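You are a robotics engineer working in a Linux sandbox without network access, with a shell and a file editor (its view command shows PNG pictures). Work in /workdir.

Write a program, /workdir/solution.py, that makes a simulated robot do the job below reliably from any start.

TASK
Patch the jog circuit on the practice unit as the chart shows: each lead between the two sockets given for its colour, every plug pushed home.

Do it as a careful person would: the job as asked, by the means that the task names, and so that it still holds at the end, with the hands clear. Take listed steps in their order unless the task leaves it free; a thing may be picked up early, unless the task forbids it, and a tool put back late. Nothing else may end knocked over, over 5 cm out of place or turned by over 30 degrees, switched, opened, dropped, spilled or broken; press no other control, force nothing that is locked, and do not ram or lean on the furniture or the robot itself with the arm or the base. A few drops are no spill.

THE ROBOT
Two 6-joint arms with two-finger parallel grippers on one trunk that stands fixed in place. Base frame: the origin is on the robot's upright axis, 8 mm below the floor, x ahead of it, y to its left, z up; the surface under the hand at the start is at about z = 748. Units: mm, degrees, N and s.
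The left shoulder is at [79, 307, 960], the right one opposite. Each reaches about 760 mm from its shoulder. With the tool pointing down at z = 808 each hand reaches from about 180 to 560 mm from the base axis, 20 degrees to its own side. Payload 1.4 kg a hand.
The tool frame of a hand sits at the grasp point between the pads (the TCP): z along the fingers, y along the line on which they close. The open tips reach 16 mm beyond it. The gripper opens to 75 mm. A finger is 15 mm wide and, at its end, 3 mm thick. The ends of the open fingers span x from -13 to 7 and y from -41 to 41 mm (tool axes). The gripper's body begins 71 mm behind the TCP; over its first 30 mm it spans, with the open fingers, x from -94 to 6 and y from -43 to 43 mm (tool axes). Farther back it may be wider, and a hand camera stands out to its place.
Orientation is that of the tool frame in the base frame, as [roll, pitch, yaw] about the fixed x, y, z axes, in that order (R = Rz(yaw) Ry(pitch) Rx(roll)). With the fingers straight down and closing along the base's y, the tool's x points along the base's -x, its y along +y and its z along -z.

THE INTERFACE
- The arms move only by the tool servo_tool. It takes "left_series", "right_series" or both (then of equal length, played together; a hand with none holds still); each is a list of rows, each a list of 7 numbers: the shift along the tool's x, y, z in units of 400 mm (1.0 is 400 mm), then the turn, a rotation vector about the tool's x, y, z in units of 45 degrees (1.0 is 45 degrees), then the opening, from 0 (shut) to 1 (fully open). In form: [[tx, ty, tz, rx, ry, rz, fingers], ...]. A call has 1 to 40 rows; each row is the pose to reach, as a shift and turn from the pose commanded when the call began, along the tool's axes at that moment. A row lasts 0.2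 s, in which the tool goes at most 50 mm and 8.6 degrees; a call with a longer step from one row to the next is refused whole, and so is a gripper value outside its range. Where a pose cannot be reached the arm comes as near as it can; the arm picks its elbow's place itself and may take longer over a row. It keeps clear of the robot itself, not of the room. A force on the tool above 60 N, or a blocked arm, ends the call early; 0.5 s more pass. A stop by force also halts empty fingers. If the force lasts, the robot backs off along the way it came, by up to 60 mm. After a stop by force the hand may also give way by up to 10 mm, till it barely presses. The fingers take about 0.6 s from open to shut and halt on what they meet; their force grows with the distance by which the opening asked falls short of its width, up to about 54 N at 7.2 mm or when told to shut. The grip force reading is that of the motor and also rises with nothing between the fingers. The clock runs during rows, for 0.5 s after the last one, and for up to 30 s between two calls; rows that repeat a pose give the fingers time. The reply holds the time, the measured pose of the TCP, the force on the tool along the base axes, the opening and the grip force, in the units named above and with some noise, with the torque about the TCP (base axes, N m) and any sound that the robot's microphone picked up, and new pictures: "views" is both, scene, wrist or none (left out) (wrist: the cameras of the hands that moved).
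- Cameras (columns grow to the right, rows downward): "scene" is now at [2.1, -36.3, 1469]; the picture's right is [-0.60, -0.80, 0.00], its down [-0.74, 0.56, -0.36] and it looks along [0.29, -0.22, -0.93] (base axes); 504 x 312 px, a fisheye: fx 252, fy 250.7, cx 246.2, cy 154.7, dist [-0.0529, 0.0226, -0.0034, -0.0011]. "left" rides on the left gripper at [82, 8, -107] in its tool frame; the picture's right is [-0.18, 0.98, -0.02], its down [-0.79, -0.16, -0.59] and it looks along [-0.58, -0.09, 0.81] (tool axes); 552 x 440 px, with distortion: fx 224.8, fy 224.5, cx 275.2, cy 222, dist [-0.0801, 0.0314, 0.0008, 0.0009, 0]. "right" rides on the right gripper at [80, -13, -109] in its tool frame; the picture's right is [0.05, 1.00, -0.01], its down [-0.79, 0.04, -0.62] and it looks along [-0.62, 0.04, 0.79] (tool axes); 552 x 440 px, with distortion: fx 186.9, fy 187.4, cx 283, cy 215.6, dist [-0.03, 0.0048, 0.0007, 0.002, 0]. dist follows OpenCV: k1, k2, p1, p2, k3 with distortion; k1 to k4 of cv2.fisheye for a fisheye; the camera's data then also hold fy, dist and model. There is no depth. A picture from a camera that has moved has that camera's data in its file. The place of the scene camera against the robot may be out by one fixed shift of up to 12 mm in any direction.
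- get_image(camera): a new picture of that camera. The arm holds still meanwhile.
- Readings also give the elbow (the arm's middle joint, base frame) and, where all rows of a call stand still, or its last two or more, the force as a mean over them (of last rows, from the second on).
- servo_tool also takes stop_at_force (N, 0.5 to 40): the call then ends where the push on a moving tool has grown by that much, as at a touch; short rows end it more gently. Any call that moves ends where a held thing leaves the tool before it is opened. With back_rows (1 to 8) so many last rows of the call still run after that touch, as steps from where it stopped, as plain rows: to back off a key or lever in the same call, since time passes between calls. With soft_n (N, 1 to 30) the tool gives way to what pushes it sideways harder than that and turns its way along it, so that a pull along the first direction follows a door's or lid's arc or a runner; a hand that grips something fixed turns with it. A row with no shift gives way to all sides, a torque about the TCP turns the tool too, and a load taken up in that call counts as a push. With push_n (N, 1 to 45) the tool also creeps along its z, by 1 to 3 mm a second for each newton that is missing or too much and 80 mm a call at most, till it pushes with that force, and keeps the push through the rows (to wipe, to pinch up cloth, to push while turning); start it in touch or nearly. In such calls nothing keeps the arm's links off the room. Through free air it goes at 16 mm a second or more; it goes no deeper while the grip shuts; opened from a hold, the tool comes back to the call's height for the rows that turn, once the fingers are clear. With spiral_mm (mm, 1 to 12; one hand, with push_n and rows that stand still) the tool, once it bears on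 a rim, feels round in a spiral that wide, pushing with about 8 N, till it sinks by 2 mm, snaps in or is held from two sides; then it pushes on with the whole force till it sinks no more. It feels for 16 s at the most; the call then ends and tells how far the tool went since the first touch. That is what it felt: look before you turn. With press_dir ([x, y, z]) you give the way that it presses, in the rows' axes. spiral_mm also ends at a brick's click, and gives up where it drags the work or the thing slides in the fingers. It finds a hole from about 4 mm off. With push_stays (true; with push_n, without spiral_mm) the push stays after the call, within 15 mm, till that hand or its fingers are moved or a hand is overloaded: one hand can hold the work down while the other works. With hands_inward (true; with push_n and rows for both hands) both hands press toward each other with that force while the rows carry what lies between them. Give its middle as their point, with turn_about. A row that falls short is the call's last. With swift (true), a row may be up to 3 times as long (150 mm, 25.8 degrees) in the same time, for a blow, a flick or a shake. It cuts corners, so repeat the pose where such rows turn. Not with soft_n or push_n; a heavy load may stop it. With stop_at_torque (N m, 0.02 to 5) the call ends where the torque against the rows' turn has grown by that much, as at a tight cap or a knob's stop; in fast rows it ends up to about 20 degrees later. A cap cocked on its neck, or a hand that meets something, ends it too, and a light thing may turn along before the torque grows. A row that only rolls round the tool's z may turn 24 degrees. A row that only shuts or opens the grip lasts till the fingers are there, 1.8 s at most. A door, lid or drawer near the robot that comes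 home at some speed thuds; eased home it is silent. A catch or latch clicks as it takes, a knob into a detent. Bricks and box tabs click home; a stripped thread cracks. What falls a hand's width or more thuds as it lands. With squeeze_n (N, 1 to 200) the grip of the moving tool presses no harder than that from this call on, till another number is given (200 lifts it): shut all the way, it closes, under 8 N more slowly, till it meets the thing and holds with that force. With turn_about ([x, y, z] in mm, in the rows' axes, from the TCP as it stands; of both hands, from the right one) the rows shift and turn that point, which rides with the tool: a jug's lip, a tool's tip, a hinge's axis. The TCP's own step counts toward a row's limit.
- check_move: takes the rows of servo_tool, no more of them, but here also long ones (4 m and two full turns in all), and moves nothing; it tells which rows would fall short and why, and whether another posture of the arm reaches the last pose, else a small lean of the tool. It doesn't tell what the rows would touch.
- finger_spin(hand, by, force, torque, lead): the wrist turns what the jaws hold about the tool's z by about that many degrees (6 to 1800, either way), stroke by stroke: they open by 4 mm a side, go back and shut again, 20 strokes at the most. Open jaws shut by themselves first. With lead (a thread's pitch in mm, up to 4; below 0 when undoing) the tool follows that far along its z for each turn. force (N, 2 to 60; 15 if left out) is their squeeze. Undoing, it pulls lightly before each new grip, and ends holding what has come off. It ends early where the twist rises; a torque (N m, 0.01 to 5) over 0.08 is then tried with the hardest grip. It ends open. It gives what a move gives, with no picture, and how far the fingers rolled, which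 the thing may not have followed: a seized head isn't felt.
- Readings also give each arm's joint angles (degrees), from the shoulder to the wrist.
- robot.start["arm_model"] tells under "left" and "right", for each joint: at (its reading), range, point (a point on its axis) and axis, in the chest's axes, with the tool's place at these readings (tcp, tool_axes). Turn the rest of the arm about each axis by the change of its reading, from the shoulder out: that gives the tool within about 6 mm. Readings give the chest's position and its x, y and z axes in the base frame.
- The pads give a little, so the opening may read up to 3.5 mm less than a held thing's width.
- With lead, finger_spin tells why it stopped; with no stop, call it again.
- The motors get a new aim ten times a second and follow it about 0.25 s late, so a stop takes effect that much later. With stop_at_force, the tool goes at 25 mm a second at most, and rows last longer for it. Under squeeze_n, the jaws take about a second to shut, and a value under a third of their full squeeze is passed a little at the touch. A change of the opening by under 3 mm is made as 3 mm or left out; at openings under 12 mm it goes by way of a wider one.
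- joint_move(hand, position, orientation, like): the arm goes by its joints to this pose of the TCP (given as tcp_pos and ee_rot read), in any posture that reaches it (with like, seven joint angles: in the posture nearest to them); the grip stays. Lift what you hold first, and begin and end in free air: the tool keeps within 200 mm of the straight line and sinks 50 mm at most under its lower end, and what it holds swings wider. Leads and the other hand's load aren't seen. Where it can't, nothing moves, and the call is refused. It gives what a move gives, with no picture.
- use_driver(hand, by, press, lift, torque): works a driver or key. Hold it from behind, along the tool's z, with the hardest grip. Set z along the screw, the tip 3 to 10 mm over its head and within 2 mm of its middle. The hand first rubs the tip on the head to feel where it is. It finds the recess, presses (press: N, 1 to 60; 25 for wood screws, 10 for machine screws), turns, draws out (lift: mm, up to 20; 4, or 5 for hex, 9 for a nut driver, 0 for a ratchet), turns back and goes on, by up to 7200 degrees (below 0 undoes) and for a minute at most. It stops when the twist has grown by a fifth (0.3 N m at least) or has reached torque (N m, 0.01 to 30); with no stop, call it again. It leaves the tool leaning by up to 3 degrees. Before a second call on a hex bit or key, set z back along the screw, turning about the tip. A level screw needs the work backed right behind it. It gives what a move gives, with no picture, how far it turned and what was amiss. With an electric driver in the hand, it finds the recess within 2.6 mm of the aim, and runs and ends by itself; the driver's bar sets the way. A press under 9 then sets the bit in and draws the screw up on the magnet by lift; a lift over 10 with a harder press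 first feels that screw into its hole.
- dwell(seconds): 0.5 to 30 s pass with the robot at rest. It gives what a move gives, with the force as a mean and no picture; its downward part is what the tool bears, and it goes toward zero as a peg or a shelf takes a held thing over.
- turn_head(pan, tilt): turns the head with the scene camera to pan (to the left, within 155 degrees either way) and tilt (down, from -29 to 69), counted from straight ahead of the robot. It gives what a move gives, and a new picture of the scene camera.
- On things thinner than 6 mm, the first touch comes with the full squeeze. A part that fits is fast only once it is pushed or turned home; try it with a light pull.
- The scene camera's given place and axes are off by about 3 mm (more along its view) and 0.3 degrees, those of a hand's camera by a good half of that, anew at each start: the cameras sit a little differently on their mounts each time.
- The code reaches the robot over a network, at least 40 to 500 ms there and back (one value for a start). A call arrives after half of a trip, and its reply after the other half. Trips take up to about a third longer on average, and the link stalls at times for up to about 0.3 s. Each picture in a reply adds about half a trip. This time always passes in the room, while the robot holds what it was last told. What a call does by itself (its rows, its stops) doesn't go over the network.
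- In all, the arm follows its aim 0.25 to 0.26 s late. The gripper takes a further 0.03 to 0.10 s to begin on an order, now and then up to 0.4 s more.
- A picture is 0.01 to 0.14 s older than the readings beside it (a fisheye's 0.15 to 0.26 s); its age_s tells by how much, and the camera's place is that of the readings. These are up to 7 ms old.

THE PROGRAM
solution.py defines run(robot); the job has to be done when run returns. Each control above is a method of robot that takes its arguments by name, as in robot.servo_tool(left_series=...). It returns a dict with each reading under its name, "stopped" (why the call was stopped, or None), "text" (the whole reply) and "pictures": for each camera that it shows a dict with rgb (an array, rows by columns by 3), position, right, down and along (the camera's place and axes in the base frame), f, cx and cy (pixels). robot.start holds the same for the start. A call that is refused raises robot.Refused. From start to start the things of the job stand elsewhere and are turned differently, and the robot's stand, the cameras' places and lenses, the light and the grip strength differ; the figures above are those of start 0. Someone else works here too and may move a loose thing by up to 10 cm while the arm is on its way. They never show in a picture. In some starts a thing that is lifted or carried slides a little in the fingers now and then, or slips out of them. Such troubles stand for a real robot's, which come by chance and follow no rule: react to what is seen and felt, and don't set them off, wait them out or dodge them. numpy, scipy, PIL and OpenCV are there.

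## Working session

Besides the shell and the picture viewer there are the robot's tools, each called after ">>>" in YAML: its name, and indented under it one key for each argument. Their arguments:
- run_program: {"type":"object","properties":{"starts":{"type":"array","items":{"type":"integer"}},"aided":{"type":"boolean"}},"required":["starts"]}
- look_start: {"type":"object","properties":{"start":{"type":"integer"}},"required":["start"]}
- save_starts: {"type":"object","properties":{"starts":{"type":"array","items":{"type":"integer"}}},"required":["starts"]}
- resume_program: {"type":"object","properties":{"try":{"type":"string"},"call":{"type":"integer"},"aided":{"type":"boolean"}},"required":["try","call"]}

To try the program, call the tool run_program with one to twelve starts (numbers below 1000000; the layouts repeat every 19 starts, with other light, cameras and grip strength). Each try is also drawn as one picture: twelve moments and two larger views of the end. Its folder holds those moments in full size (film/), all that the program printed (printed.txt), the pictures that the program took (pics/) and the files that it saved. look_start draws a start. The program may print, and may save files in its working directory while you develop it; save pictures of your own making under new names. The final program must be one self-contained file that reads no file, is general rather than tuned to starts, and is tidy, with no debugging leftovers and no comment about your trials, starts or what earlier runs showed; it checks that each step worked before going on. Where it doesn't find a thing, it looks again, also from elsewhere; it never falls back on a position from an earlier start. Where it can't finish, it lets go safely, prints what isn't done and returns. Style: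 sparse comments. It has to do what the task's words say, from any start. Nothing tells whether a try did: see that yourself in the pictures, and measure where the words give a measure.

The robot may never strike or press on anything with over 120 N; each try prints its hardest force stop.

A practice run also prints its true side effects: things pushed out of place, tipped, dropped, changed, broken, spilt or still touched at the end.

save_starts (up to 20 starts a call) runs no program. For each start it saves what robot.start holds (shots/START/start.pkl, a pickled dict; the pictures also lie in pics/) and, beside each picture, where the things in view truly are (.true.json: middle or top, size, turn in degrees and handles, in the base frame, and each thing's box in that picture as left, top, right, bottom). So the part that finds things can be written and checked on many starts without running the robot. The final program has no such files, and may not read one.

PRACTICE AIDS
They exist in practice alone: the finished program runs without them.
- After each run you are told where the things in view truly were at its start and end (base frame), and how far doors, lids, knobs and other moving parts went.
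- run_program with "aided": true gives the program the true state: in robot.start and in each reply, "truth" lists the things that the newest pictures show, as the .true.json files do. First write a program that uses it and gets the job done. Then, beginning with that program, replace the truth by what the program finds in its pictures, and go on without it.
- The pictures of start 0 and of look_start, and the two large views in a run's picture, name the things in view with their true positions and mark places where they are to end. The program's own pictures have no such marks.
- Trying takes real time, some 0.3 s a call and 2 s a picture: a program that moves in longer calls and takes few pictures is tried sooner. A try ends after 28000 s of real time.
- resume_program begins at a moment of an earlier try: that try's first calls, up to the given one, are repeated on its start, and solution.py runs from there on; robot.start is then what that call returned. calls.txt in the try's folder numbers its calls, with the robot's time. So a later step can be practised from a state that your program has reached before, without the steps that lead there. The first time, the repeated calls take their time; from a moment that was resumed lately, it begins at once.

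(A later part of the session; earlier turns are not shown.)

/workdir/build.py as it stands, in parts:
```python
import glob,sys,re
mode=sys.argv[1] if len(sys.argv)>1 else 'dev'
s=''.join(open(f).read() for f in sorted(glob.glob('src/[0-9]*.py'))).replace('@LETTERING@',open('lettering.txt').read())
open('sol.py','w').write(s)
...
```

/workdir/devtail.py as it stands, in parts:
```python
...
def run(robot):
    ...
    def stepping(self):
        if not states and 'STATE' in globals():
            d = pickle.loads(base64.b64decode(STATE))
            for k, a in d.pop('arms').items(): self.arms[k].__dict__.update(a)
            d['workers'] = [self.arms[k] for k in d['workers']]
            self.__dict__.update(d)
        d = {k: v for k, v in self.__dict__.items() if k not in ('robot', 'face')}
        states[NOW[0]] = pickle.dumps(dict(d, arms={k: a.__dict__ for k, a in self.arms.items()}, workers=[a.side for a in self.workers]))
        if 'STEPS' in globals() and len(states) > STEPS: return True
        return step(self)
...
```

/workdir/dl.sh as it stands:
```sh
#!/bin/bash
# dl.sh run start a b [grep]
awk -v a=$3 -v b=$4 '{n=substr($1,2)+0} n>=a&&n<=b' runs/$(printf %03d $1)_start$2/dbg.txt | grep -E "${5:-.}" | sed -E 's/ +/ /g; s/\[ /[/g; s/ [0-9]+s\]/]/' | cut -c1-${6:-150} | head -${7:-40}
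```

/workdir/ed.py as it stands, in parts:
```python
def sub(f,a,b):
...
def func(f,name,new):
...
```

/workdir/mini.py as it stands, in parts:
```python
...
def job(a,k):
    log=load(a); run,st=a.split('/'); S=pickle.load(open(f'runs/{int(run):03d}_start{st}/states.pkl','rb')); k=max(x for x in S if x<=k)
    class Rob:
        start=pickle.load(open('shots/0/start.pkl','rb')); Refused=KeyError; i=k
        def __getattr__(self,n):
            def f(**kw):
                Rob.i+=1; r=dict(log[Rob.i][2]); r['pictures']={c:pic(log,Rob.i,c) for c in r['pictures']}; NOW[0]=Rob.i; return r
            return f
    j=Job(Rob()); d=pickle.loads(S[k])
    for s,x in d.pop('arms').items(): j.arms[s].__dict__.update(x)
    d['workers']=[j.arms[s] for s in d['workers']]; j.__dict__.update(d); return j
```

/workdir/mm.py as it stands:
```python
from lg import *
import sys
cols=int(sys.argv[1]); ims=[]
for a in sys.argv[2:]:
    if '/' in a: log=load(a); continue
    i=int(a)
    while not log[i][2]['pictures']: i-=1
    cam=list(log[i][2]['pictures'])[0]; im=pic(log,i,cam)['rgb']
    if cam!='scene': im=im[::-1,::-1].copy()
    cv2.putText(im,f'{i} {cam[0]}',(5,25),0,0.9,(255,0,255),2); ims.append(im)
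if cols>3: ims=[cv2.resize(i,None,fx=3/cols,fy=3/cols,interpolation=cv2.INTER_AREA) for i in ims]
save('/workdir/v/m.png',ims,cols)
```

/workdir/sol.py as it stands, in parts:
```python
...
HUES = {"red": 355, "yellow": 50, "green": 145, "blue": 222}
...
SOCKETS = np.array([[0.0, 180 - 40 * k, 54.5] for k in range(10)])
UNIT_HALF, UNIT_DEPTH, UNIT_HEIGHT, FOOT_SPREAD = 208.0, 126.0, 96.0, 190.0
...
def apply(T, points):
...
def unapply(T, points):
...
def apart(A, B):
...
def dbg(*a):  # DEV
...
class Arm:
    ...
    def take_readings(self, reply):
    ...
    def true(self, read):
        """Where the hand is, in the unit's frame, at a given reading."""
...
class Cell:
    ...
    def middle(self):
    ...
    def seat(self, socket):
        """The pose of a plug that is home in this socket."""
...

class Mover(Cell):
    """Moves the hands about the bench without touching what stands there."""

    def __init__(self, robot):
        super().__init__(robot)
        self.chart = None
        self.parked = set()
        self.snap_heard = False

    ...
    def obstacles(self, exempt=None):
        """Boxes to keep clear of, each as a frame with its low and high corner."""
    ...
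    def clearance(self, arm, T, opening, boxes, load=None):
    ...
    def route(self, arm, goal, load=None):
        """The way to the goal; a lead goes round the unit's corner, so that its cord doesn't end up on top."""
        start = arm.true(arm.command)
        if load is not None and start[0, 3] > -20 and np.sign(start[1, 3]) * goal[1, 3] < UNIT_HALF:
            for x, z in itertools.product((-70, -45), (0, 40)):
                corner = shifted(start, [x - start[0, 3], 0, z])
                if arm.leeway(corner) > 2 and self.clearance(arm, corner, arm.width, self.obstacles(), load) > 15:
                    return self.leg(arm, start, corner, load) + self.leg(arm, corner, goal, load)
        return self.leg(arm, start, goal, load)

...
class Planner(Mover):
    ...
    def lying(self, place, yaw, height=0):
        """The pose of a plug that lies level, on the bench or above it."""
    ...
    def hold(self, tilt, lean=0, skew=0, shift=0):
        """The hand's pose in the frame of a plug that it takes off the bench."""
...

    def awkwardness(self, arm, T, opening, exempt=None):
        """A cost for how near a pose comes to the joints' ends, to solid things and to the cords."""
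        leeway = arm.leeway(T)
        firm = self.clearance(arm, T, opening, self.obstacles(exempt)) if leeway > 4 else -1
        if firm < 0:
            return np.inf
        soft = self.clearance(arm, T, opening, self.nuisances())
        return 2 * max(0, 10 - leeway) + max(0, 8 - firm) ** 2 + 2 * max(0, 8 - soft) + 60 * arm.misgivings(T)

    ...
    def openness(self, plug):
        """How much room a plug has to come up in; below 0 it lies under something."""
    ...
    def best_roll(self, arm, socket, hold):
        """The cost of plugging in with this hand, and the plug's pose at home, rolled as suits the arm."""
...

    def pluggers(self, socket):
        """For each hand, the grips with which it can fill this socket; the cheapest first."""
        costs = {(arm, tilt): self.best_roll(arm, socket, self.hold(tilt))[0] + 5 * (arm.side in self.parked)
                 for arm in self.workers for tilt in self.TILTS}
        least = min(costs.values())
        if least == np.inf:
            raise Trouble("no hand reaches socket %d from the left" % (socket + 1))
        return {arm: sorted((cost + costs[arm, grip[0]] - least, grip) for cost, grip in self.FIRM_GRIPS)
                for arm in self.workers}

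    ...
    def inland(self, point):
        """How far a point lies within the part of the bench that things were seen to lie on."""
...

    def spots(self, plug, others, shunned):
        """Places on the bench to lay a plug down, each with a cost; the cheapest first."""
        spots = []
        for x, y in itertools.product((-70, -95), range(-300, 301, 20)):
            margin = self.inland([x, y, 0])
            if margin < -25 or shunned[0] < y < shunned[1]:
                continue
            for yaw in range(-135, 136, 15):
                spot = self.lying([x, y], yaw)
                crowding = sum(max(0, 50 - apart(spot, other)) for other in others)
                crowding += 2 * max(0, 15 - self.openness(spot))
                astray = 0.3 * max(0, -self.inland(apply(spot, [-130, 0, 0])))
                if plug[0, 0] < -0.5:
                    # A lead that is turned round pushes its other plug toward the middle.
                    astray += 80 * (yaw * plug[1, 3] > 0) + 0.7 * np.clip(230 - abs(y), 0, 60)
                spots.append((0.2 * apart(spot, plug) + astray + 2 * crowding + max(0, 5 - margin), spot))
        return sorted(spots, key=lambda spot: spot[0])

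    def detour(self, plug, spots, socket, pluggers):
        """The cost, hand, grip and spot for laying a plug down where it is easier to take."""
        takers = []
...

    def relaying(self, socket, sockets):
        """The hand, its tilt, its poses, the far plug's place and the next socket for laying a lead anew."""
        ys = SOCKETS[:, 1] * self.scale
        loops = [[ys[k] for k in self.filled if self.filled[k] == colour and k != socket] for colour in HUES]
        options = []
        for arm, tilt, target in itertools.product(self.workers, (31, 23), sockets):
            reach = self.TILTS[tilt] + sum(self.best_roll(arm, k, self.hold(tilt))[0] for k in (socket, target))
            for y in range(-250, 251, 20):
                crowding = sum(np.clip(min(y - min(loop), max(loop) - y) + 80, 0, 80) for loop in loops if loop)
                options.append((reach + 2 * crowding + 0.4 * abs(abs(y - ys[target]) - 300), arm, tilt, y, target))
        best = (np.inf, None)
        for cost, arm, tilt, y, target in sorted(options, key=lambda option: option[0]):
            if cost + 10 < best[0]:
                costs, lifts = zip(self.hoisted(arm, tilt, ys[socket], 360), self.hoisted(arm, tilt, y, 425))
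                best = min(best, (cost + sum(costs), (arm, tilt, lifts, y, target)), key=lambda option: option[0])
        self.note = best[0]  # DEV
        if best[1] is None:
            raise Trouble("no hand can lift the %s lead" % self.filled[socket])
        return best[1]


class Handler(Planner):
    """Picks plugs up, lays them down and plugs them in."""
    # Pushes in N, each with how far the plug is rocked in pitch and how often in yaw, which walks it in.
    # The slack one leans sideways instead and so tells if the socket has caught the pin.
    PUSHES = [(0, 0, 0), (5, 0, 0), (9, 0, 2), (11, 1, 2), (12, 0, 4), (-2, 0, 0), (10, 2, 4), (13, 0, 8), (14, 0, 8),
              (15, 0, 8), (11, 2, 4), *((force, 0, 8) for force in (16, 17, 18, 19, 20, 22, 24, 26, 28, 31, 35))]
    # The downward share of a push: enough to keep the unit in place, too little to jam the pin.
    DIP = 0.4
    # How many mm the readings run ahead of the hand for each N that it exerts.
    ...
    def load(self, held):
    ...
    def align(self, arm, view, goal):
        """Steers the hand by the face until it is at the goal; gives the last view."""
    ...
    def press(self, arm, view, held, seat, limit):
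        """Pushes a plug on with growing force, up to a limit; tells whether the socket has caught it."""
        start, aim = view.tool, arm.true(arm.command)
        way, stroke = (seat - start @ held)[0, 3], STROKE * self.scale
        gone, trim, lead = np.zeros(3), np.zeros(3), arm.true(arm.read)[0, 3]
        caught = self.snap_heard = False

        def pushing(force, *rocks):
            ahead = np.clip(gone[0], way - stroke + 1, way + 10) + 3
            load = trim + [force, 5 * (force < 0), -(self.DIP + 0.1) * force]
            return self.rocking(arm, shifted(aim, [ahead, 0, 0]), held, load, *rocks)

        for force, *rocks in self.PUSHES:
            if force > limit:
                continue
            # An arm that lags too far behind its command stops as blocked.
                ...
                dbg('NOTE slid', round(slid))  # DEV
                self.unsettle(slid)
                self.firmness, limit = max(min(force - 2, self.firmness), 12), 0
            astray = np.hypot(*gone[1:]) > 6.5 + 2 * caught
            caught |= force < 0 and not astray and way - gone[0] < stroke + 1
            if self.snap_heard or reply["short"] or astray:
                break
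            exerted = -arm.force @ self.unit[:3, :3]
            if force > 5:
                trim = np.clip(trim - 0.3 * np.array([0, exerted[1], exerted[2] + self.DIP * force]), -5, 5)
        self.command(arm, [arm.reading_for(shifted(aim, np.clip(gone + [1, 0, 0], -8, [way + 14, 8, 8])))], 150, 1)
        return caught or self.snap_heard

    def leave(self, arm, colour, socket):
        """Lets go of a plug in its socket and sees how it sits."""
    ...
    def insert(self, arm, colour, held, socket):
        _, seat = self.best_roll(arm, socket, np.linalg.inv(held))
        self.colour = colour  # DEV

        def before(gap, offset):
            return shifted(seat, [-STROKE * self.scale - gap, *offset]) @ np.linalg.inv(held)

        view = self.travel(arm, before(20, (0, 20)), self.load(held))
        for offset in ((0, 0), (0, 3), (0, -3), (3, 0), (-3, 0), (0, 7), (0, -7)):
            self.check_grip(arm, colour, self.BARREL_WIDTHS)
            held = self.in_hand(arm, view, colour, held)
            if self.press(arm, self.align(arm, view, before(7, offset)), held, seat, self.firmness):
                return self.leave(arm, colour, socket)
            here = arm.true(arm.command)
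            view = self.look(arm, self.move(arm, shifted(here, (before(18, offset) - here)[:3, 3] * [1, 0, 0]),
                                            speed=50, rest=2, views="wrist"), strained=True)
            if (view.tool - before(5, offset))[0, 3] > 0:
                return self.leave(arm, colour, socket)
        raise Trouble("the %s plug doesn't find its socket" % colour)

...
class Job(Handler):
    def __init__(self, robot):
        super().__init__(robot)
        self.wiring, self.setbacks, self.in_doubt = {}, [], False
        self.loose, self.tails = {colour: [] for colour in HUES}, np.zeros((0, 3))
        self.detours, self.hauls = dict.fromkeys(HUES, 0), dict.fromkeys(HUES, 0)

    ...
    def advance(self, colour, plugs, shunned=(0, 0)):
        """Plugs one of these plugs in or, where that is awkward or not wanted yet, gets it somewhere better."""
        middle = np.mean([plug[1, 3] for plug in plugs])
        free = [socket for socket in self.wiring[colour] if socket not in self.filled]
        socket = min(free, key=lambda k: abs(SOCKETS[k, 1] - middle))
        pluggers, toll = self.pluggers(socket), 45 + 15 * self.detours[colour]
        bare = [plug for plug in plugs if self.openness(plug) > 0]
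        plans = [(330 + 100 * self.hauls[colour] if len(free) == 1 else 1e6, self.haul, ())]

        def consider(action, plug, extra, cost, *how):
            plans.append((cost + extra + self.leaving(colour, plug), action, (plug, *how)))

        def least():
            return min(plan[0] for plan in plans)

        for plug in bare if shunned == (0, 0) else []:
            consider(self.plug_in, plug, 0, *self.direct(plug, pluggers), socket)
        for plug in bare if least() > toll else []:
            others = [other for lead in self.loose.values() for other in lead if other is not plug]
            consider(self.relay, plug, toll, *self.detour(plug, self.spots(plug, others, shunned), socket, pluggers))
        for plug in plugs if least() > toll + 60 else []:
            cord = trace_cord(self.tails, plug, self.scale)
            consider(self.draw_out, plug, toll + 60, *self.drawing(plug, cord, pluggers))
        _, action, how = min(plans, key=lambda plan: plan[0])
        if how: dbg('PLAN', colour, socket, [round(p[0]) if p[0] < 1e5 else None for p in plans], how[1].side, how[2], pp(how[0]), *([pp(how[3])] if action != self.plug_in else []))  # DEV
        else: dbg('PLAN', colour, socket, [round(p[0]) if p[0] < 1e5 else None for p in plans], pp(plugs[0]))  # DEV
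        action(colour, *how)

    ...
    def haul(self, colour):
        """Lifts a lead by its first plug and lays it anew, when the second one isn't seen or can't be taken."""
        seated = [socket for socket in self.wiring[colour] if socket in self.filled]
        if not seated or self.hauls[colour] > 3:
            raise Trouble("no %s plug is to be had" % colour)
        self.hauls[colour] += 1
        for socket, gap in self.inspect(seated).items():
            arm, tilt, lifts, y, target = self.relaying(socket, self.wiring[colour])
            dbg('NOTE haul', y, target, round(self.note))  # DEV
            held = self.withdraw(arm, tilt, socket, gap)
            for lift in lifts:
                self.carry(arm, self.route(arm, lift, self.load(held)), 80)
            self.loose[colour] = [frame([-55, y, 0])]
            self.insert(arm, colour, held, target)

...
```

View /workdir/v/m.png

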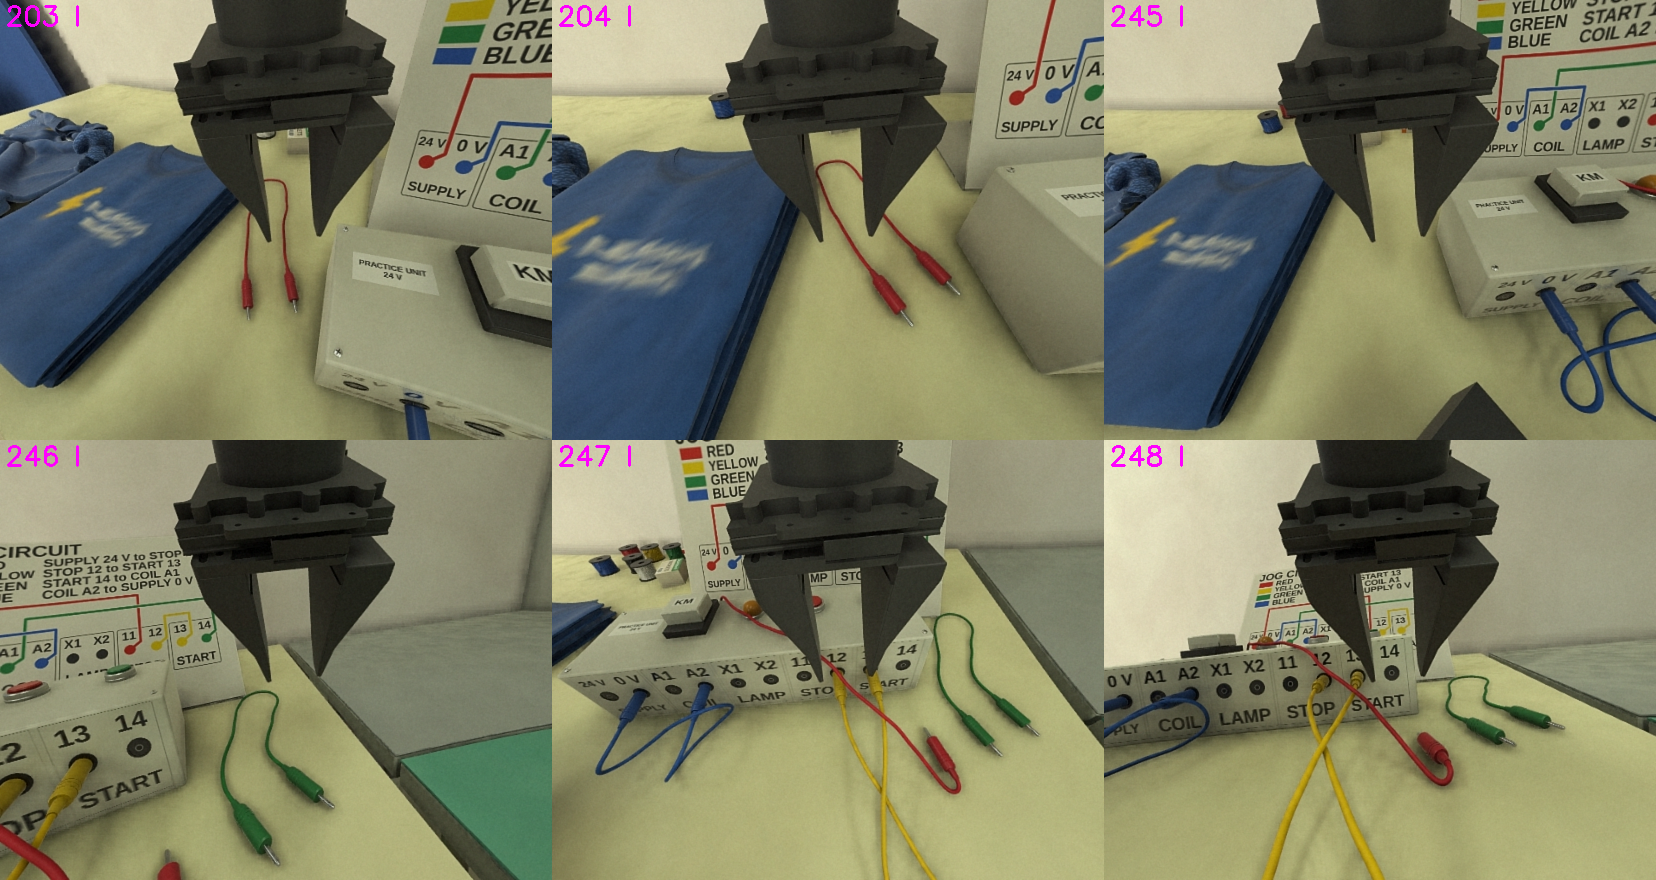

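```bash
cd /workdir && python3 t11.py > /tmp/before.txt; cat > /tmp/e.py <<'EOF'
import sys; sys.path.insert(0,'/workdir')
from ed import *
func('50','spots','''
    def spots(self, plug, others, shunned):
        """Places on the bench to lay a plug down, each with a cost; the cheapest first."""
        spots = []
        for x, y in itertools.product((-70, -95, -20, 20, 60), range(-320, 321, 20)):
            margin, beside = self.inland([x, y, 0]), x > -70
            if margin < -25 or shunned[0] < y < shunned[1] or beside and abs(y) < UNIT_HALF + 50:
                continue
            cost = max(0, 5 - margin) + 45 * beside + 60 * past_corner(plug[:3, 3], y)
            for yaw in range(-135, 136, 15):
                spot = self.lying([x, y], yaw)
                crowding = sum(max(0, 50 - apart(spot, other)) for other in others)
                crowding += 2 * max(0, 15 - self.openness(spot))
                astray = 0.3 * max(0, -self.inland(apply(spot, [-130, 0, 0])))
                if plug[0, 0] < -0.5:
                    # A lead that is turned round pushes its other plug toward the middle.
                    astray += 80 * (yaw * plug[1, 3] > 0) + 0.7 * np.clip(230 - abs(y), 0, 60)
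                spots.append((cost + 0.2 * apart(spot, plug) + astray + 2 * crowding, spot))
        return sorted(spots, key=lambda spot: spot[0])
''')
sub('45','''class Mover(Cell):''','''def past_corner(point, y):
    """Whether the way from a point to this y in front of the face leads past a corner of the unit."""
    return point[0] > -20 and np.sign(point[1]) * y < UNIT_HALF - 10


class Mover(Cell):''')
sub('45',"if load is not None and start[0, 3] > -20 and np.sign(start[1, 3]) * goal[1, 3] < UNIT_HALF:","if load is not None and past_corner(start[:3, 3], goal[1, 3]):")
sub('50','''        firm = self.clearance(arm, T, opening, self.obstacles(exempt)) if leeway > 4 else -1
        if firm < 0:
''','''        firm = self.clearance(arm, T, opening, self.obstacles(socket)) if leeway > 4 else -np.inf
        if firm < (0 if socket is None else -6):
''')
sub('50',"def awkwardness(self, arm, T, opening, exempt=None):","def awkwardness(self, arm, T, opening, socket=None):")
EOF
python3 /tmp/e.py && python3 build.py lib && python3 t11.py > /tmp/after.txt; diff /tmp/before.txt /tmp/after.txt | grep '^[<>]' | cut -c1-260
```

```text
< 3 11 bL>3; bL>1; yL>7; yL(31,-8,-14,0)>8; rL(14,0,180,0)>-70,240,-60; rL>0; rL(14,0,180,0)>-70,240,-60; rL>6; gR(14,0,180,0)>-70,-220,105; gR>9; gR(28,0,180,0)>-70,-240,105; gR>2; 
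< 6 13 yL>7; yL(37,-8,0,0)>8; bL>3; bL(26,0,0,0)>1; rL(14,0,180,0)>-70,280,-60; rL>0; rL(28,13,180,0)>-70,240,-60; rL>6; gR(14,0,180,0)>-70,-240,105; gR>9; gR(14,-13,180,0)>-70,-240,105; gR(37,0,0,0)>2; 
< 7 12 yR>7; yR(37,0,0,0)>8; bL>3; bL(31,16,-14,0)>1; rL(14,0,180,0)>-70,220,-75; rL>0; rL(14,0,180,0)>-70,220,-75; rL>6; gR(28,0,180,0)>-70,-220,105; gR>9; gR(28,-26,180,0)>-70,-220,105; gR>2; 
< 11 12 bL>3; bL(31,8,0,0)>1; yL>7; yL>8; rL(14,0,180,0)>-70,240,-75; rL>0; rL(14,0,180,0)>-70,240,-75; rL>6; gR(14,0,180,0)>-70,-200,120; gR>9; gR(14,0,180,0)>-70,-200,105; gR>2; 
< 12 12 bL>3; bL(31,16,0,0)>1; yL>7; yL>8; rL(28,0,180,0)>-70,220,-60; rL>0; rL(28,13,180,0)>-70,240,-60; rL>6; gR(14,0,180,0)>-70,-200,120; gR>9; gL(42,0,180,14)>-95,240,105; gL>2; 
> 3 12 bL>3; bL>1; yL>7; yL(31,-8,-14,0)>8; rL(14,0,180,0)>-70,240,-60; rL>0; rL(14,0,180,0)>-70,240,-60; rL>6; gR(14,0,180,0)>-70,-220,105; gR>9; gR(28,0,180,0)>-70,-240,105; gR>2; 
> 6 14 yL>7; yL(37,-8,0,0)>8; bL>3; bL(26,0,0,0)>1; rL(14,0,180,0)>-70,280,-60; rL>0; rL(28,13,180,0)>-70,240,-60; rL>6; gR(14,0,180,0)>-70,-240,105; gR>9; gR(14,-13,180,0)>-70,-240,105; gR(37,0,0,0)>2; 
> 7 13 yR>7; yR(37,0,0,0)>8; bL>3; bL(31,16,-14,0)>1; rL(14,0,180,0)>-70,220,-75; rL>0; rL(14,0,180,0)>-70,220,-75; rL>6; gR(28,0,180,0)>-70,-220,105; gR>9; gR(28,-26,180,0)>-70,-220,105; gR>2; 
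> 11 12 bL>3; bL(31,8,0,0)>1; yL>7; yL>8; rL(14,0,180,0)>-70,240,-75; rL>0; rL(14,0,180,0)>-70,240,-75; rL>6; gR(14,0,180,0)>-70,-200,120; gR>9; gR(14,0,180,0)>20,-260,105; gR>2; 
> 12 15 bL>3; bL(31,16,0,0)>1; yL>7; yL>8; rL(28,0,180,0)>-70,220,-60; rL>0; rL(28,13,180,0)>-70,240,-60; rL>6; gR(14,0,180,0)>-20,-260,105; gR>9; gR(14,0,180,0)>20,-260,105; gR(37,0,0,0)>2; 
< 14 10 bR>3; bR>1; yR(31,0,-14,0)>7; yR(26,-16,0,0)>8; rL(14,0,180,0)>-70,240,-105; rL>0; rL(14,0,180,0)>-70,240,-105; rL>6; gR(14,0,180,0)>-70,-220,75; gR>9; gR(14,0,180,0)>-70,-220,75; gR>2; 
< 15 13 bR(31,0,14,0)>3; bR>1; yR>7; yR(31,-8,0,0)>8; rL(28,0,180,0)>-70,240,-120; rL>0; rL(28,0,180,0)>-70,240,-120; rL>6; gR(14,0,180,0)>-95,-300,45; gR>9; gR(28,0,180,0)>-70,-240,60; gR>2; 
> 14 11 bR>3; bR>1; yR(31,0,-14,0)>7; yR(26,-16,0,0)>8; rL(14,0,180,0)>-70,240,-105; rL>0; rL(14,0,180,0)>-70,240,-105; rL>6; gR(14,0,180,0)>-70,-220,75; gR>9; gR(14,0,180,0)>-70,-220,75; gR>2; 
> 15 11 bR(31,0,14,0)>3; bR>1; yR>7; yR(31,-8,0,0)>8; rL(28,0,180,0)>-70,240,-120; rL>0; rL(28,0,180,0)>-70,240,-120; rL>6; gR(14,0,180,0)>-95,-300,45; gR>9; gR(28,0,180,0)>-70,-240,60; gR>2; 
< 18 11 bR(31,-8,0,0)>3; bR(42,-26,0,0)>-70,-140,-60; bR>1; yR>7; yR(23,0,0,0)>8; rR(31,-16,-14,0)>0; rR(23,-8,0,0)>6; gR(23,-16,27,0)>9; gR(0,-26,22,0)>-70,-260,30; gR>2; 
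< 35 11 bL(14,0,0,0)>-95,-20,-90; yL(31,0,-27,0)>7; yL(31,16,-27,0)>8; bL>3; bL(26,0,0,0)>1; rL(0,0,180,0)>-95,0,0; rL(23,0,0,0)>0; rL(14,13,180,0)>-95,-200,0; rL>6; gL(26,16,0,0)>9; gL(23,8,-14,0)>2; 
> 18 12 bR(31,-8,0,0)>3; bR(42,-26,0,0)>-70,-140,-60; bR>1; yR>7; yR(23,0,0,0)>8; rR(31,-16,-14,0)>0; rR(23,-8,0,0)>6; gR(23,-16,27,0)>9; gR(0,-26,22,0)>-70,-260,30; gR>2; 
> 35 10 bL(14,0,0,0)>-95,-20,-90; yL(31,0,-27,0)>7; yL(31,16,-27,0)>8; bL>3; bL(26,0,0,0)>1; rL(0,0,180,0)>60,280,-75; rL(23,0,0,0)>0; rL(14,13,180,0)>60,260,-75; rL>6; gL(26,16,0,0)>9; gL(23,8,-14,0)>2; 
```

```bash
cd /workdir && cat multi.py; python3 multi.py - 99 38/73:168 38/54:206 37/12:269
```

```text
# multi.py exp.py run/start:call ...  -> one solution.py that picks its state by the robot's time
import sys,pickle,base64,subprocess
subprocess.run(['python3','build.py','lib'])
s=open('sol.py').read(); T={}
for a in sys.argv[3:]:
    rs,c=a.split(':'); run,st=rs.split('/'); d=f'runs/{int(run):03d}_start{st}'
    S=pickle.load(open(d+'/states.pkl','rb')); k=max(k for k in S if k<=int(c)); log=pickle.load(open(d+'/log.pkl','rb'))
    r=log[k][2]; T[tuple(r['left_tcp_pos'])+tuple(r['right_tcp_pos'])]=base64.b64encode(S[k]); print(a,'resume at',k)
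s+='\nSTATES = %r\nSTEPS = %s\n'%(T,sys.argv[2])+(open(sys.argv[1]).read() if sys.argv[1]!='-' else '')+open('devtail.py').read()
s+='''
_run2 = run
def run(robot):
    here = np.r_[robot.start['left_tcp_pos'], robot.start['right_tcp_pos']]
    globals()['STATE'] = STATES[min(STATES, key=lambda k: np.linalg.norm(here - k))]
    _run2(robot)
'''
open('solution.py','w').write(s)
38/73:168 resume at 164
38/54:206 resume at 202
37/12:269 resume at 264
```

>>> resume_program:
  try: "038_start73"
  call: 164
  aided: true

```text
start 73: the program ran to its end; ended at 1316 s after 419 calls; force stops 0; side effects: none; picture: runs/039_start73/film.png
truly, at the start (base frame, mm): red practice lead middle [253.0, 672.0, 749.0]; red practice plug middle [243.0, 545.0, 753.0], turned 170.0 degrees; red practice plug middle [194.0, 554.0, 753.0], turned 170.0 degrees; yellow practice lead middle [316.0, 258.0, 749.0]; yellow practice plug middle [204.0, 328.0, 753.0], turned 49.0 degrees; yellow practice plug middle [240.0, 363.0, 753.0], turned 41.0 degrees; green practice lead middle [646.0, 261.0, 749.0]; green practice plug middle [545.0, 174.0, 753.0], turned -17.0 degrees; green practice plug middle [593.0, 160.0, 753.0], turned -17.0 degrees; blue practice lead middle [382.0, 279.0, 750.0]; blue practice plug middle [426.0, 158.0, 753.0], turned 30.0 degrees; blue practice plug middle [467.0, 179.0, 753.0], turned 30.0 degrees; red coil middle [610.0, -386.0, 773.0], turned -146.0 degrees; practice unit middle [421.0, 407.0, 804.0], turned -33.0 degrees; practice start button middle [550.0, 340.0, 843.0], slid to -0.0 (shut 0.0, open 3.0); wiring chart middle [594.0, 529.0, 882.0], turned -40.0 degrees
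truly, at the end (base frame, mm): red practice lead middle [272.0, 293.0, 773.0]; red practice plug middle [430.0, 322.0, 796.0], turned -34.0 degrees; yellow practice lead middle [380.0, 228.0, 770.0]; yellow practice plug middle [490.0, 281.0, 796.0], turned -34.0 degrees; yellow practice plug middle [460.0, 302.0, 796.0], turned -33.0 degrees; green practice lead middle [391.0, 276.0, 787.0]; green practice plug middle [521.0, 262.0, 796.0], turned 146.0 degrees; green practice plug middle [308.0, 402.0, 796.0], turned 147.0 degrees; blue practice lead middle [296.0, 366.0, 770.0]; blue practice plug middle [338.0, 382.0, 796.0], turned 147.0 degrees; practice unit middle [421.0, 408.0, 804.0], turned -33.0 degrees; practice stop button middle [489.0, 380.0, 843.0], slid to -0.0 (shut 0.0, open 3.0); practice start button middle [550.0, 340.0, 843.0], slid to -0.0 (shut 0.0, open 3.0); wiring chart middle [594.0, 529.0, 882.0], turned -40.0 degrees; folded blue work t-shirt middle [47.0, 757.0, 775.0], turned -46.0 degrees; folded blue work t-shirt middle [59.0, 756.0, 756.0], turned -48.0 degrees
truly, parts that move: practice start button slides from 0 (shut) to 3 (open) mm: -0 at the start, -0 to -0 on the way, -0 at the end; practice stop button slides from 0 (shut) to 3 (open) mm: -0 at the start, -0 to -0 on the way, -0 at the end
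[0, 1, 2, 3, 6, 7, 8, 9] 1
All eight plugs are home.
```

>>> resume_program:
  try: "038_start54"
  call: 202
  aided: true

```text
start 54: the program ran to its end; ended at 1422 s after 412 calls; force stops 0; side effects: none; picture: runs/040_start54/film.png
truly, at the start (base frame, mm): red practice lead middle [253.0, 672.0, 749.0]; red practice plug middle [243.0, 545.0, 753.0], turned 170.0 degrees; red practice plug middle [194.0, 554.0, 753.0], turned 170.0 degrees; yellow practice lead middle [316.0, 258.0, 749.0]; yellow practice plug middle [204.0, 328.0, 753.0], turned 49.0 degrees; yellow practice plug middle [240.0, 363.0, 753.0], turned 41.0 degrees; green practice lead middle [646.0, 261.0, 749.0]; green practice plug middle [593.0, 160.0, 753.0], turned -17.0 degrees; blue practice lead middle [382.0, 279.0, 750.0]; blue practice plug middle [426.0, 158.0, 753.0], turned 30.0 degrees; blue practice plug middle [467.0, 179.0, 753.0], turned 30.0 degrees; practice unit middle [421.0, 407.0, 804.0], turned -33.0 degrees; practice stop button middle [489.0, 379.0, 843.0], slid to -0.0 (shut 0.0, open 3.0); red coil middle [610.0, -386.0, 773.0], turned -146.0 degrees; practice start button middle [550.0, 340.0, 843.0], slid to -0.0 (shut 0.0, open 3.0); wiring chart middle [594.0, 529.0, 882.0], turned -40.0 degrees
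truly, at the end (base frame, mm): red practice lead middle [337.0, 235.0, 754.0]; red practice plug middle [373.0, 339.0, 753.0], turned -38.0 degrees; red practice plug middle [425.0, 325.0, 796.0], turned -36.0 degrees; yellow practice lead middle [398.0, 192.0, 774.0]; yellow practice plug middle [483.0, 282.0, 796.0], turned -36.0 degrees; yellow practice plug middle [454.0, 303.0, 796.0], turned -35.0 degrees; green practice lead middle [646.0, 261.0, 749.0]; blue practice lead middle [293.0, 370.0, 774.0]; blue practice plug middle [336.0, 388.0, 796.0], turned 144.0 degrees; blue practice plug middle [276.0, 430.0, 796.0], turned 144.0 degrees; practice unit middle [419.0, 411.0, 804.0], turned -36.0 degrees; practice start button middle [546.0, 338.0, 843.0], slid to -0.0 (shut 0.0, open 3.0); wiring chart middle [594.0, 529.0, 882.0], turned -40.0 degrees; folded blue work t-shirt middle [47.0, 757.0, 775.0], turned -46.0 degrees; folded blue work t-shirt middle [59.0, 756.0, 756.0], turned -48.0 degrees; red coil middle [610.0, -386.0, 773.0], turned -146.0 degrees
truly, parts that move: practice stop button slides from 0 (shut) to 3 (open) mm: -0 at the start, -0 to -0 on the way, -0 at the end; practice start button slides from 0 (shut) to 3 (open) mm: -0 at the start, -0 to -0 on the way, -0 at the end
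[1, 3, 6, 7, 8] 6
Not done: the green lead, the red lead. Last trouble: the left hand did not get where it should.
```

```bash
cd /workdir && python3 sm.py 39 | cut -c1-400; python3 sm.py 40 | sed 's/left hand out of reach, appr/OOR/g; s/the left hand did not get where it should/SHORT/g'| cut -c1-500
```

```text
== 039_start73
4 r0 L(14,0,180,0) @65,277,-158 >60,280,-75 d3:2,-1 S! 
27 r0 L(23,0,14,0) @36,260,-110 d3:-4,0 d4:-2,0 |e-3,1,2 12:9 10:12* seat0.8 
75 r6 None(None) @-16,166,-54 seat-1.7 <76 NOTE haul 250 6 65> 
76 r0 L(23,'again') @-16,165,0 <87 heard: pop']> <87 NOTE pulled 14> |e-1,0,0 12:8 10:12* seat0.5 
131 r0 None(None) @-27,187,48 seat0.7 <132 NOTE haul 250 6 9> 
132 r6 L(31,'again') @-16,-55,0 <144 heard: pop']> <147 NOTE pulled 16> |e-1,0,1 12:9 10:12* seat0.5 <190 ROUTE tight -12> 
192 r0 L(0,0,205,6) @-66,160,42 >-110,120,47 <192 NOTE draw [ -48. -153.]> 
211 r0 L(0,0,180,6) @-115,54,69 >-129,21,67 <211 NOTE draw [-19. -46.]> 
232 r0 L(23,16,-27,0) @-122,24,73 d-0:0,0 |e-4,1,2 12:2 11:11* seat0.7 S! 
267 g9 L(31,0,27,0) @-47,-279,-169 <273 something is in the way at the green plug> S! S! 
279 g9 L(31,0,0,0) @-61,-231,-166 d2:2,-3 S! |e3,-2,-4 12:16* seat1.1 S! 
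316 g2 L(31,0,-14,0) @-117,-286,-139 d2:0,-2 S! |e3,1,-5 12:3 |e3,0,-6 12:3 |e3,0,-5 12:5 |e3,0,-6 12:2 |e3,0,-6 12:2 |e3,0,-7 12:2 |e2,-1,-7 12:13 10:15* seat1.0 seat1.0 seat0.3 seat0.7 seat-0.3 seat0.7 seat0.8 seat-0.2 seat0.8 

== 040_start54
4 r0 L(14,0,180,0) @64,280,-158 >60,280,-75 d2:1,0 S! 
26 r0 L(23,0,14,0) @36,261,-109 d2:-3,2 |e-3,3,2 12:5 15:11* seat0.3 <72 NOTE raised [ 10. -10.]> 
72 r6 None(None) @-22,177,-54 seat-0.8 <73 NOTE haul 250 6 77> 
73 r0 L(23,'again') @-17,166,0 <87 OOR> <88 OOR> <89 OOR> <90 OOR> <91 OOR> <92 OOR> <93 OOR> <94 OOR> <95 OOR> <95 a red plug doesn't come out again> <settle> seat-6.1 
102 r0 L(23,'again') @-17,166,0 |e-4,3,0 12:7 19:10 seat0.4 seat-1.2 
129 r0 L(23,'again') @-17,166,0 |e-2,2,2 12:11 19:11 24:12 seat0.3 <158 a red plug doesn't go home> <163 NOTE raised [ 10. -22.]> 
163 r6 None(None) @-22,178,-47 seat-1.0 <164 NOTE haul 250 6 77> 
164 r0 L(23,'again') @-17,166,0 <181 OOR> <182 OOR> <183 OOR> <184 OOR> <185 OOR> <186 OOR> <187 OOR> <187 a red plug doesn't come out again> <settle> <197 NOTE raised [ 9. -9.]> 
197 r6 None(None) @-21,179,-55 seat-7.7 <198 NOTE haul 250 6 78> 
198 r0 L(23,'again') @-17,166,0 <211 OOR> <212 OOR> <213 OOR> <214 OOR> <215 OOR> <216 OOR> <217 OOR> <218 OOR> <219 OOR> <220 OOR> <220 a red plug doesn't come out again> <settle> <230 NOTE raised [ 9. -8.]> 
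230 r6 None(None) @-21,179,-56 seat-9.1 <231 NOTE haul 250 6 78> 
231 r0 L(23,'again') @-17,166,0 <239 heard: pop']> <239 NOTE pulled 9> |e-1,-1,1 12:7 15:12* seat1.1 
283 r0 L(0,0,0,6) @-37,179,47 >-141,100,25 <283 NOTE draw [-94. -74.]> 
300 r0 L(14,26,0,14) @-128,108,44 >-95,0,-90 d1:-1,1 
325 r0 L(23,8,-14,0) @-52,-24,-48 d-1:11,5 d-1:6,6 d1:1,7 S! <345 the red plug is not in the fingers> 
353 r0 L(0,0,0,6) @-29,-47,-40 >-116,17,-30 <353 NOTE draw [-40.  30.]> 
371 r0 L(23,0,27,0) @-40,-9,-24 d-2:0,-1 |e-4,2,2 12:-2 <393 OOR> <395 OOR> <395 SHORT> <settle> 
```

```bash
cd /workdir && ./dl.sh 40 54 380 400 'press|REPLY|in hand|TROUB' 230 14; cat > t40.py <<'EOF'
from mini import *
sol.dbg=lambda *a:None
log=load('40/54'); j=job('40/54',371); arm=j.arms['left']
for i in range(383,396):
    r=log[i][2]; arm.take_readings(r); T=arm.true(arm.read); print(i,np.round(r['left_joint angles']),T[:3,3].round(),round(j.clearance(arm,T,14,[])))
EOF
python3 t40.py
```

```text
[385] in hand [0.4 0.7 0.6 -0. 0.2 1.6] 0.79 [-51.3 165.7 71.2 0.7 0.3] err [-3 2 3 2 0] 11.0
[388] press 0 -2.9 [3.8 1. -1.9] [0.4 1.3 0.6] True 0.66 [4.3 -1.2 0.2] False err [-4 2 2 3 -2]
[389] press 5 -2.65 [4. 1.4 -2.6] [0.5 1.6 0.7] True 0.03 [7.4 0.7 -1.8] False err [-3 3 3 3 -2]
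[390] press 9 -2.55 [4.1 1.2 -2.4] [0.8 1.6 0.9] True 0.09 [9.9 -3.7 -2.7] False err [-4 2 3 4 -2]
[391] press 11 -2.44 [4.2 0.1 -2.4] [0.5 1.7 -0.1] True 1.26 [6.4 -2. 2.6] False err [-2 3 3 3 -2]
[392] press 12 -2.48 [4.2 0.1 -2.5] [0.7 1.4 -0. ] True 1.07 [9.7 -4.3 1.2] False err [-2 3 3 2 -2]
[393] REPLY ["left hand out of reach, approached as far as the arm can: row 3 (row 3: the arm would meet the robot's body; short by 12.0 mm and 3.0 degrees)"]
[393] press -2 -13.1 [-6.4 18.6 3.2] [-4.1 2.9 1.9] True 3.04 [1.9 0. -0.6] False err [-1 4 3 3 -3]
[395] REPLY ["left hand out of reach, approached as far as the arm can: row 1 (row 1: the arm would meet the robot's body; short by 7.0 mm and 0.0 degrees)"]
[395] TROUBLE the left hand did not get where it should
383 [-12.  -9.   0. 146.  31. 120.  41.] [-60. 134.  99.] 29
384 [-16.  -8.   0. 152.  25. 122.  36.] [-64. 160.  81.] 7
385 [-16.  -8.   0. 152.  25. 122.  36.] [-64. 160.  81.] 7
386 [-18.  -1.   0. 152.  16. 122.  32.] [-47. 161.  61.] 2
387 [-18.  -1.   0. 152.  16. 122.  32.] [-48. 161.  59.] 0
388 [-20.   1.   0. 151.  15. 121.  30.] [-44. 162.  57.] 1
389 [-20.   1.   0. 151.  15. 120.  30.] [-43. 161.  56.] 0
390 [-20.   1.   0. 151.  14. 120.  30.] [-42. 160.  56.] 1
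391 [-20.   1.   0. 150.  14. 120.  30.] [-40. 159.  57.] 0
392 [-20.   1.   0. 151.  14. 120.  30.] [-40. 160.  56.] 0
393 [-21.   0.   0. 151.  19. 124.  30.] [-52. 181.  63.] 2
394 [-19.  -3.   0. 154.  16. 122.  31.] [-54. 170.  62.] 3
395 [-19.  -3.   0. 154.  16. 122.  31.] [-54. 170.  62.] 3
```

```bash
cd /workdir && cat > /tmp/e.py <<'EOF'
import sys; sys.path.insert(0,'/workdir')
from ed import *
sub('55','''        """Pushes a plug on with growing force, up to a limit; tells whether the socket has caught it."""
''','''        """Pushes a plug on with growing force, up to a limit; tells whether the socket caught it, and how deep."""
''')
sub('55','''        caught = self.snap_heard = False
''','''        caught = self.snap_heard = False
        depth, aside = -stroke, np.sign(seat[1, 3] - unapply(self.unit, arm.base)[1])
''')
sub('55',"load = trim + [force, 5 * (force < 0),","load = trim + [force, 5 * aside * (force < 0),")
sub('55','''            if force > 5:
                trim =''','''            if force > 5:
                depth = stroke - way + gone[0]
                trim =''')
sub('55',"        return caught or self.snap_heard\n","        return caught or self.snap_heard, depth\n")
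sub('55',"depth, aside = -stroke,","depth, aside = 0,")
sub('55','''        for offset in ((0, 0), (0, 3), (0, -3), (3, 0), (-3, 0), (0, 7), (0, -7)):
''','''        missed, depths = [], []
        for _ in range(10):
            offset = next_aim(missed, np.median(depths)) if missed else (0, 0)
            if missed: dbg('NOTE aim', *offset)  # DEV
''')
sub('55','''            if self.press(arm, self.align(arm, view, before(7, offset)), held, seat, self.firmness):
                return self.leave(arm, colour, socket)
''','''            caught, depth = self.press(arm, self.align(arm, view, before(7, offset)), held, seat, self.firmness)
            if caught:
                return self.leave(arm, colour, socket)
            missed, depths = [*missed, offset], [*depths, depth]
''')
sub('55','''class Handler(Planner):''','''def next_aim(missed, depth):
    """The likeliest offset of a socket that was missed; a pin that meets the face late sits higher than it seemed."""
    grid = np.array(list(itertools.product(range(-7, 8), range(-10, 11))))
    free = grid[np.linalg.norm(grid[:, None] - missed, axis=-1).min(1) >= 3]
    likely = [0, 0.4 - np.clip(depth, -8, 8)]
    return free[np.linalg.norm((free - likely) * [1.1, 1], axis=1).argmin()]


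class Handler(Planner):''')
# a cramped socket is filled last
sub('50','''    def pluggers(self, socket):
        """For each hand, the grips with which it can fill this socket; the cheapest first."""
        costs = {(arm, tilt): self.best_roll(arm, socket, self.hold(tilt))[0] + 5 * (arm.side in self.parked)
                 for arm in self.workers for tilt in self.TILTS}
''','''    def efforts(self, socket):
        """The cost of filling a socket for each hand and tilt."""
        return {(arm, tilt): self.best_roll(arm, socket, self.hold(tilt))[0] + 5 * (arm.side in self.parked)
                for arm in self.workers for tilt in self.TILTS}

    def cramped(self, socket):
        return min(self.efforts(socket).values()) > 35

    def pluggers(self, socket):
        """For each hand, the grips with which it can fill this socket; the cheapest first."""
        costs = self.efforts(socket)
''')
sub('60',"socket = min(free, key=lambda k: abs(SOCKETS[k, 1] - middle))","socket = min(free, key=lambda k: (self.cramped(k), abs(SOCKETS[k, 1] - middle)))")
# vary the hauls
sub('50',"def relaying(self, socket, sockets):","def relaying(self, socket, sockets, tried):")
sub('50','''                options.append((reach + 2 * crowding''','''                crowding += sum(40 for earlier in tried if abs(y - earlier) < 100)
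                options.append((reach + 2 * crowding''')
sub('60',"dict.fromkeys(HUES, 0), dict.fromkeys(HUES, 0)","dict.fromkeys(HUES, 0), {colour: [] for colour in HUES}")
sub('60',"330 + 100 * self.hauls[colour]","330 + 100 * len(self.hauls[colour])")
sub('60',"self.hauls[colour] > 3:","len(self.hauls[colour]) > 3:")
sub('60','''        self.hauls[colour] += 1
''','')
sub('60','''self.relaying(socket, self.wiring[colour])
''','''self.relaying(socket, self.wiring[colour], self.hauls[colour])
            self.hauls[colour].append(y)
''')
EOF
python3 /tmp/e.py && sed -i "s/            self.__dict__.update(d)/            d['hauls'] = {c: h if isinstance(h, list) else [250] * h for c, h in d['hauls'].items()}; self.__dict__.update(d)/" devtail.py && sed -i "s/j.__dict__.update(d); return j/d['hauls']={c:h if isinstance(h,list) else [250]*h for c,h in d['hauls'].items()}; j.__dict__.update(d); return j/" mini.py && python3 build.py lib && cat > t40.py <<'EOF'
from mini import *
import glob
sol.dbg=lambda *a:None
for d in sorted(glob.glob('runs/03[78]_*')):
    a=d[6:8]+'/'+d.split('start')[1]; j=job(a,200); print(a,[round(min(min(j.efforts(k).values()),999)) for k in (0,2,6,9)],end='; ')
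EOF
python3 t40.py
```

```text
37/10 [0, 0, 0, 5]; 37/11 [0, 0, 0, 0]; 37/12 [0, 0, 0, 0]; 37/14 [0, 0, 5, 5]; 37/15 [0, 0, 5, 5]; 37/17 [0, 0, 0, 3]; 37/18 [0, 0, 0, 26]; 37/3 [0, 0, 0, 0]; 37/8 [0, 0, 0, 5]; 37/9 [0, 0, 0, 0]; 38/54 [59, 0, 0, 0]; 38/57 [0, 0, 0, 0]; 38/58 [0, 0, 0, 2]; 38/59 [0, 0, 0, 5]; 38/61 [5, 5, 0, 0]; 38/62 [0, 0, 0, 0]; 38/63 [0, 0, 0, 0]; 38/64 [0, 0, 0, 0]; 38/70 [0, 0, 0, 5]; 38/73 [35, 0, 0, 0]; 
```

```bash
cd /workdir && sed -i 's/return min(self.efforts(socket).values()) > 35/return min(self.efforts(socket).values()) > 28/' src/50_plan.py && python3 multi.py - 99 38/73:168 38/54:206
```

```text
38/73:168 resume at 164
38/54:206 resume at 202
```

>>> resume_program:
  try: "038_start54"
  call: 202
  aided: true

```text
start 54: the program ran to its end; ended at 1440 s after 399 calls; force stops 0; side effects: none; picture: runs/041_start54/film.png
truly, at the start (base frame, mm): red practice lead middle [253.0, 672.0, 749.0]; red practice plug middle [243.0, 545.0, 753.0], turned 170.0 degrees; red practice plug middle [194.0, 554.0, 753.0], turned 170.0 degrees; yellow practice lead middle [316.0, 258.0, 749.0]; yellow practice plug middle [204.0, 328.0, 753.0], turned 49.0 degrees; yellow practice plug middle [240.0, 363.0, 753.0], turned 41.0 degrees; green practice lead middle [646.0, 261.0, 749.0]; green practice plug middle [593.0, 160.0, 753.0], turned -17.0 degrees; blue practice lead middle [382.0, 279.0, 750.0]; blue practice plug middle [426.0, 158.0, 753.0], turned 30.0 degrees; blue practice plug middle [467.0, 179.0, 753.0], turned 30.0 degrees; practice unit middle [421.0, 407.0, 804.0], turned -33.0 degrees; practice stop button middle [489.0, 379.0, 843.0], slid to -0.0 (shut 0.0, open 3.0); red coil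 middle [610.0, -386.0, 773.0], turned -146.0 degrees; practice start button middle [550.0, 340.0, 843.0], slid to -0.0 (shut 0.0, open 3.0); wiring chart middle [594.0, 529.0, 882.0], turned -40.0 degrees
truly, at the end (base frame, mm): red practice lead middle [390.0, 190.0, 774.0]; red practice plug middle [466.0, 279.0, 753.0], turned 137.0 degrees; red practice plug middle [430.0, 322.0, 796.0], turned -33.0 degrees; yellow practice lead middle [408.0, 191.0, 768.0]; yellow practice plug middle [490.0, 281.0, 796.0], turned -33.0 degrees; yellow practice plug middle [460.0, 301.0, 796.0], turned -32.0 degrees; green practice lead middle [646.0, 261.0, 749.0]; green practice plug middle [545.0, 174.0, 753.0], turned -17.0 degrees; green practice plug middle [593.0, 160.0, 753.0], turned -17.0 degrees; blue practice lead middle [293.0, 370.0, 773.0]; blue practice plug middle [338.0, 381.0, 796.0], turned 147.0 degrees; practice unit middle [421.0, 407.0, 804.0], turned -33.0 degrees; practice stop button middle [489.0, 379.0, 843.0], slid to -0.0 (shut 0.0, open 3.0); wiring chart middle [594.0, 529.0, 882.0], turned -40.0 degrees; folded blue work t-shirt middle [47.0, 757.0, 775.0], turned -46.0 degrees; folded blue work t-shirt middle [59.0, 756.0, 756.0], turned -48.0 degrees
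truly, parts that move: practice stop button slides from 0 (shut) to 3 (open) mm: -0 at the start, -0 to -0 on the way, -0 at the end; practice start button slides from 0 (shut) to 3 (open) mm: -0 at the start, -0 to -0 on the way, -0 at the end
[1, 3, 6, 7, 8] 6
Not done: the green lead, the red lead. Last trouble: no red plug is to be had.
```

```bash
cd /workdir && python3 sm.py 41 | sed 's/left hand out of reach, appr/OOR/g; s/the left hand did not get where it should/SHORT/g; s/NOTE //g'| cut -c1-450
```

```text
== 041_start54
4 r6 L(14,0,180,0) @64,280,-158 >60,280,-75 d3:2,0 S! 
27 r6 L(31,0,14,0) @37,258,-109 d2:-4,1 d2:-1,0 |e-1,-1,0 12:-1 <72 aim 0 3> |e-1,-1,0 12:7 11:12* seat-0.1 
94 r0 None(None) @-8,192,48 seat-0.3 <95 haul 250 6 9> 
95 r6 L(31,'again') @-17,-56,0 <114 heard: pop']> <115 pulled 17> |e0,-1,0 12:8 15:13* seat-0.7 <164 raised [ 13. -27.]> 
164 r0 None(None) @-50,125,-36 seat-0.2 <165 haul -250 6 54> 
165 r6 L(31,'again') @-17,-55,0 <182 heard: pop']> <183 pulled 17> |e-1,0,0 12:8 11:12* seat-1.0 S! S! 
226 r0 None(None) @-25,-75,26 seat-0.7 <227 haul 250 6 89> 
227 r6 L(31,'again') @-17,-55,0 <240 heard: pop']> <240 pulled 15> |e0,-1,1 12:8 15:13* seat-0.9 <289 raised [ 13. -24.]> 
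289 r0 None(None) @-50,126,-32 seat-0.5 <290 haul -250 6 134> 
290 r6 L(31,'again') @-17,-55,0 <308 heard: pop']> <308 pulled 16> |e0,0,0 12:5 16:13* seat0.2 S! S! S! 
353 r0 L(0,0,25,6) @-32,-129,-3 >-140,-125,-5 <353 draw [-75. -40.]> <367 the lead in the left hand is caught> 
375 r0 None(None) @-34,-111,6 <375 no red plug is to be had> 
380 r0 None(None) @-33,-111,6 <380 no red plug is to be had> 
385 r0 None(None) @-33,-111,6 <385 no red plug is to be had> 
390 r0 None(None) @-33,-111,6 <390 no red plug is to be had> 
395 r0 None(None) @-33,-111,6 <395 no red plug is to be had> 
```

```bash
cd /workdir && python3 mm.py 3 41/54 92 162 224 351 366 373
```

```text
(no output)
```

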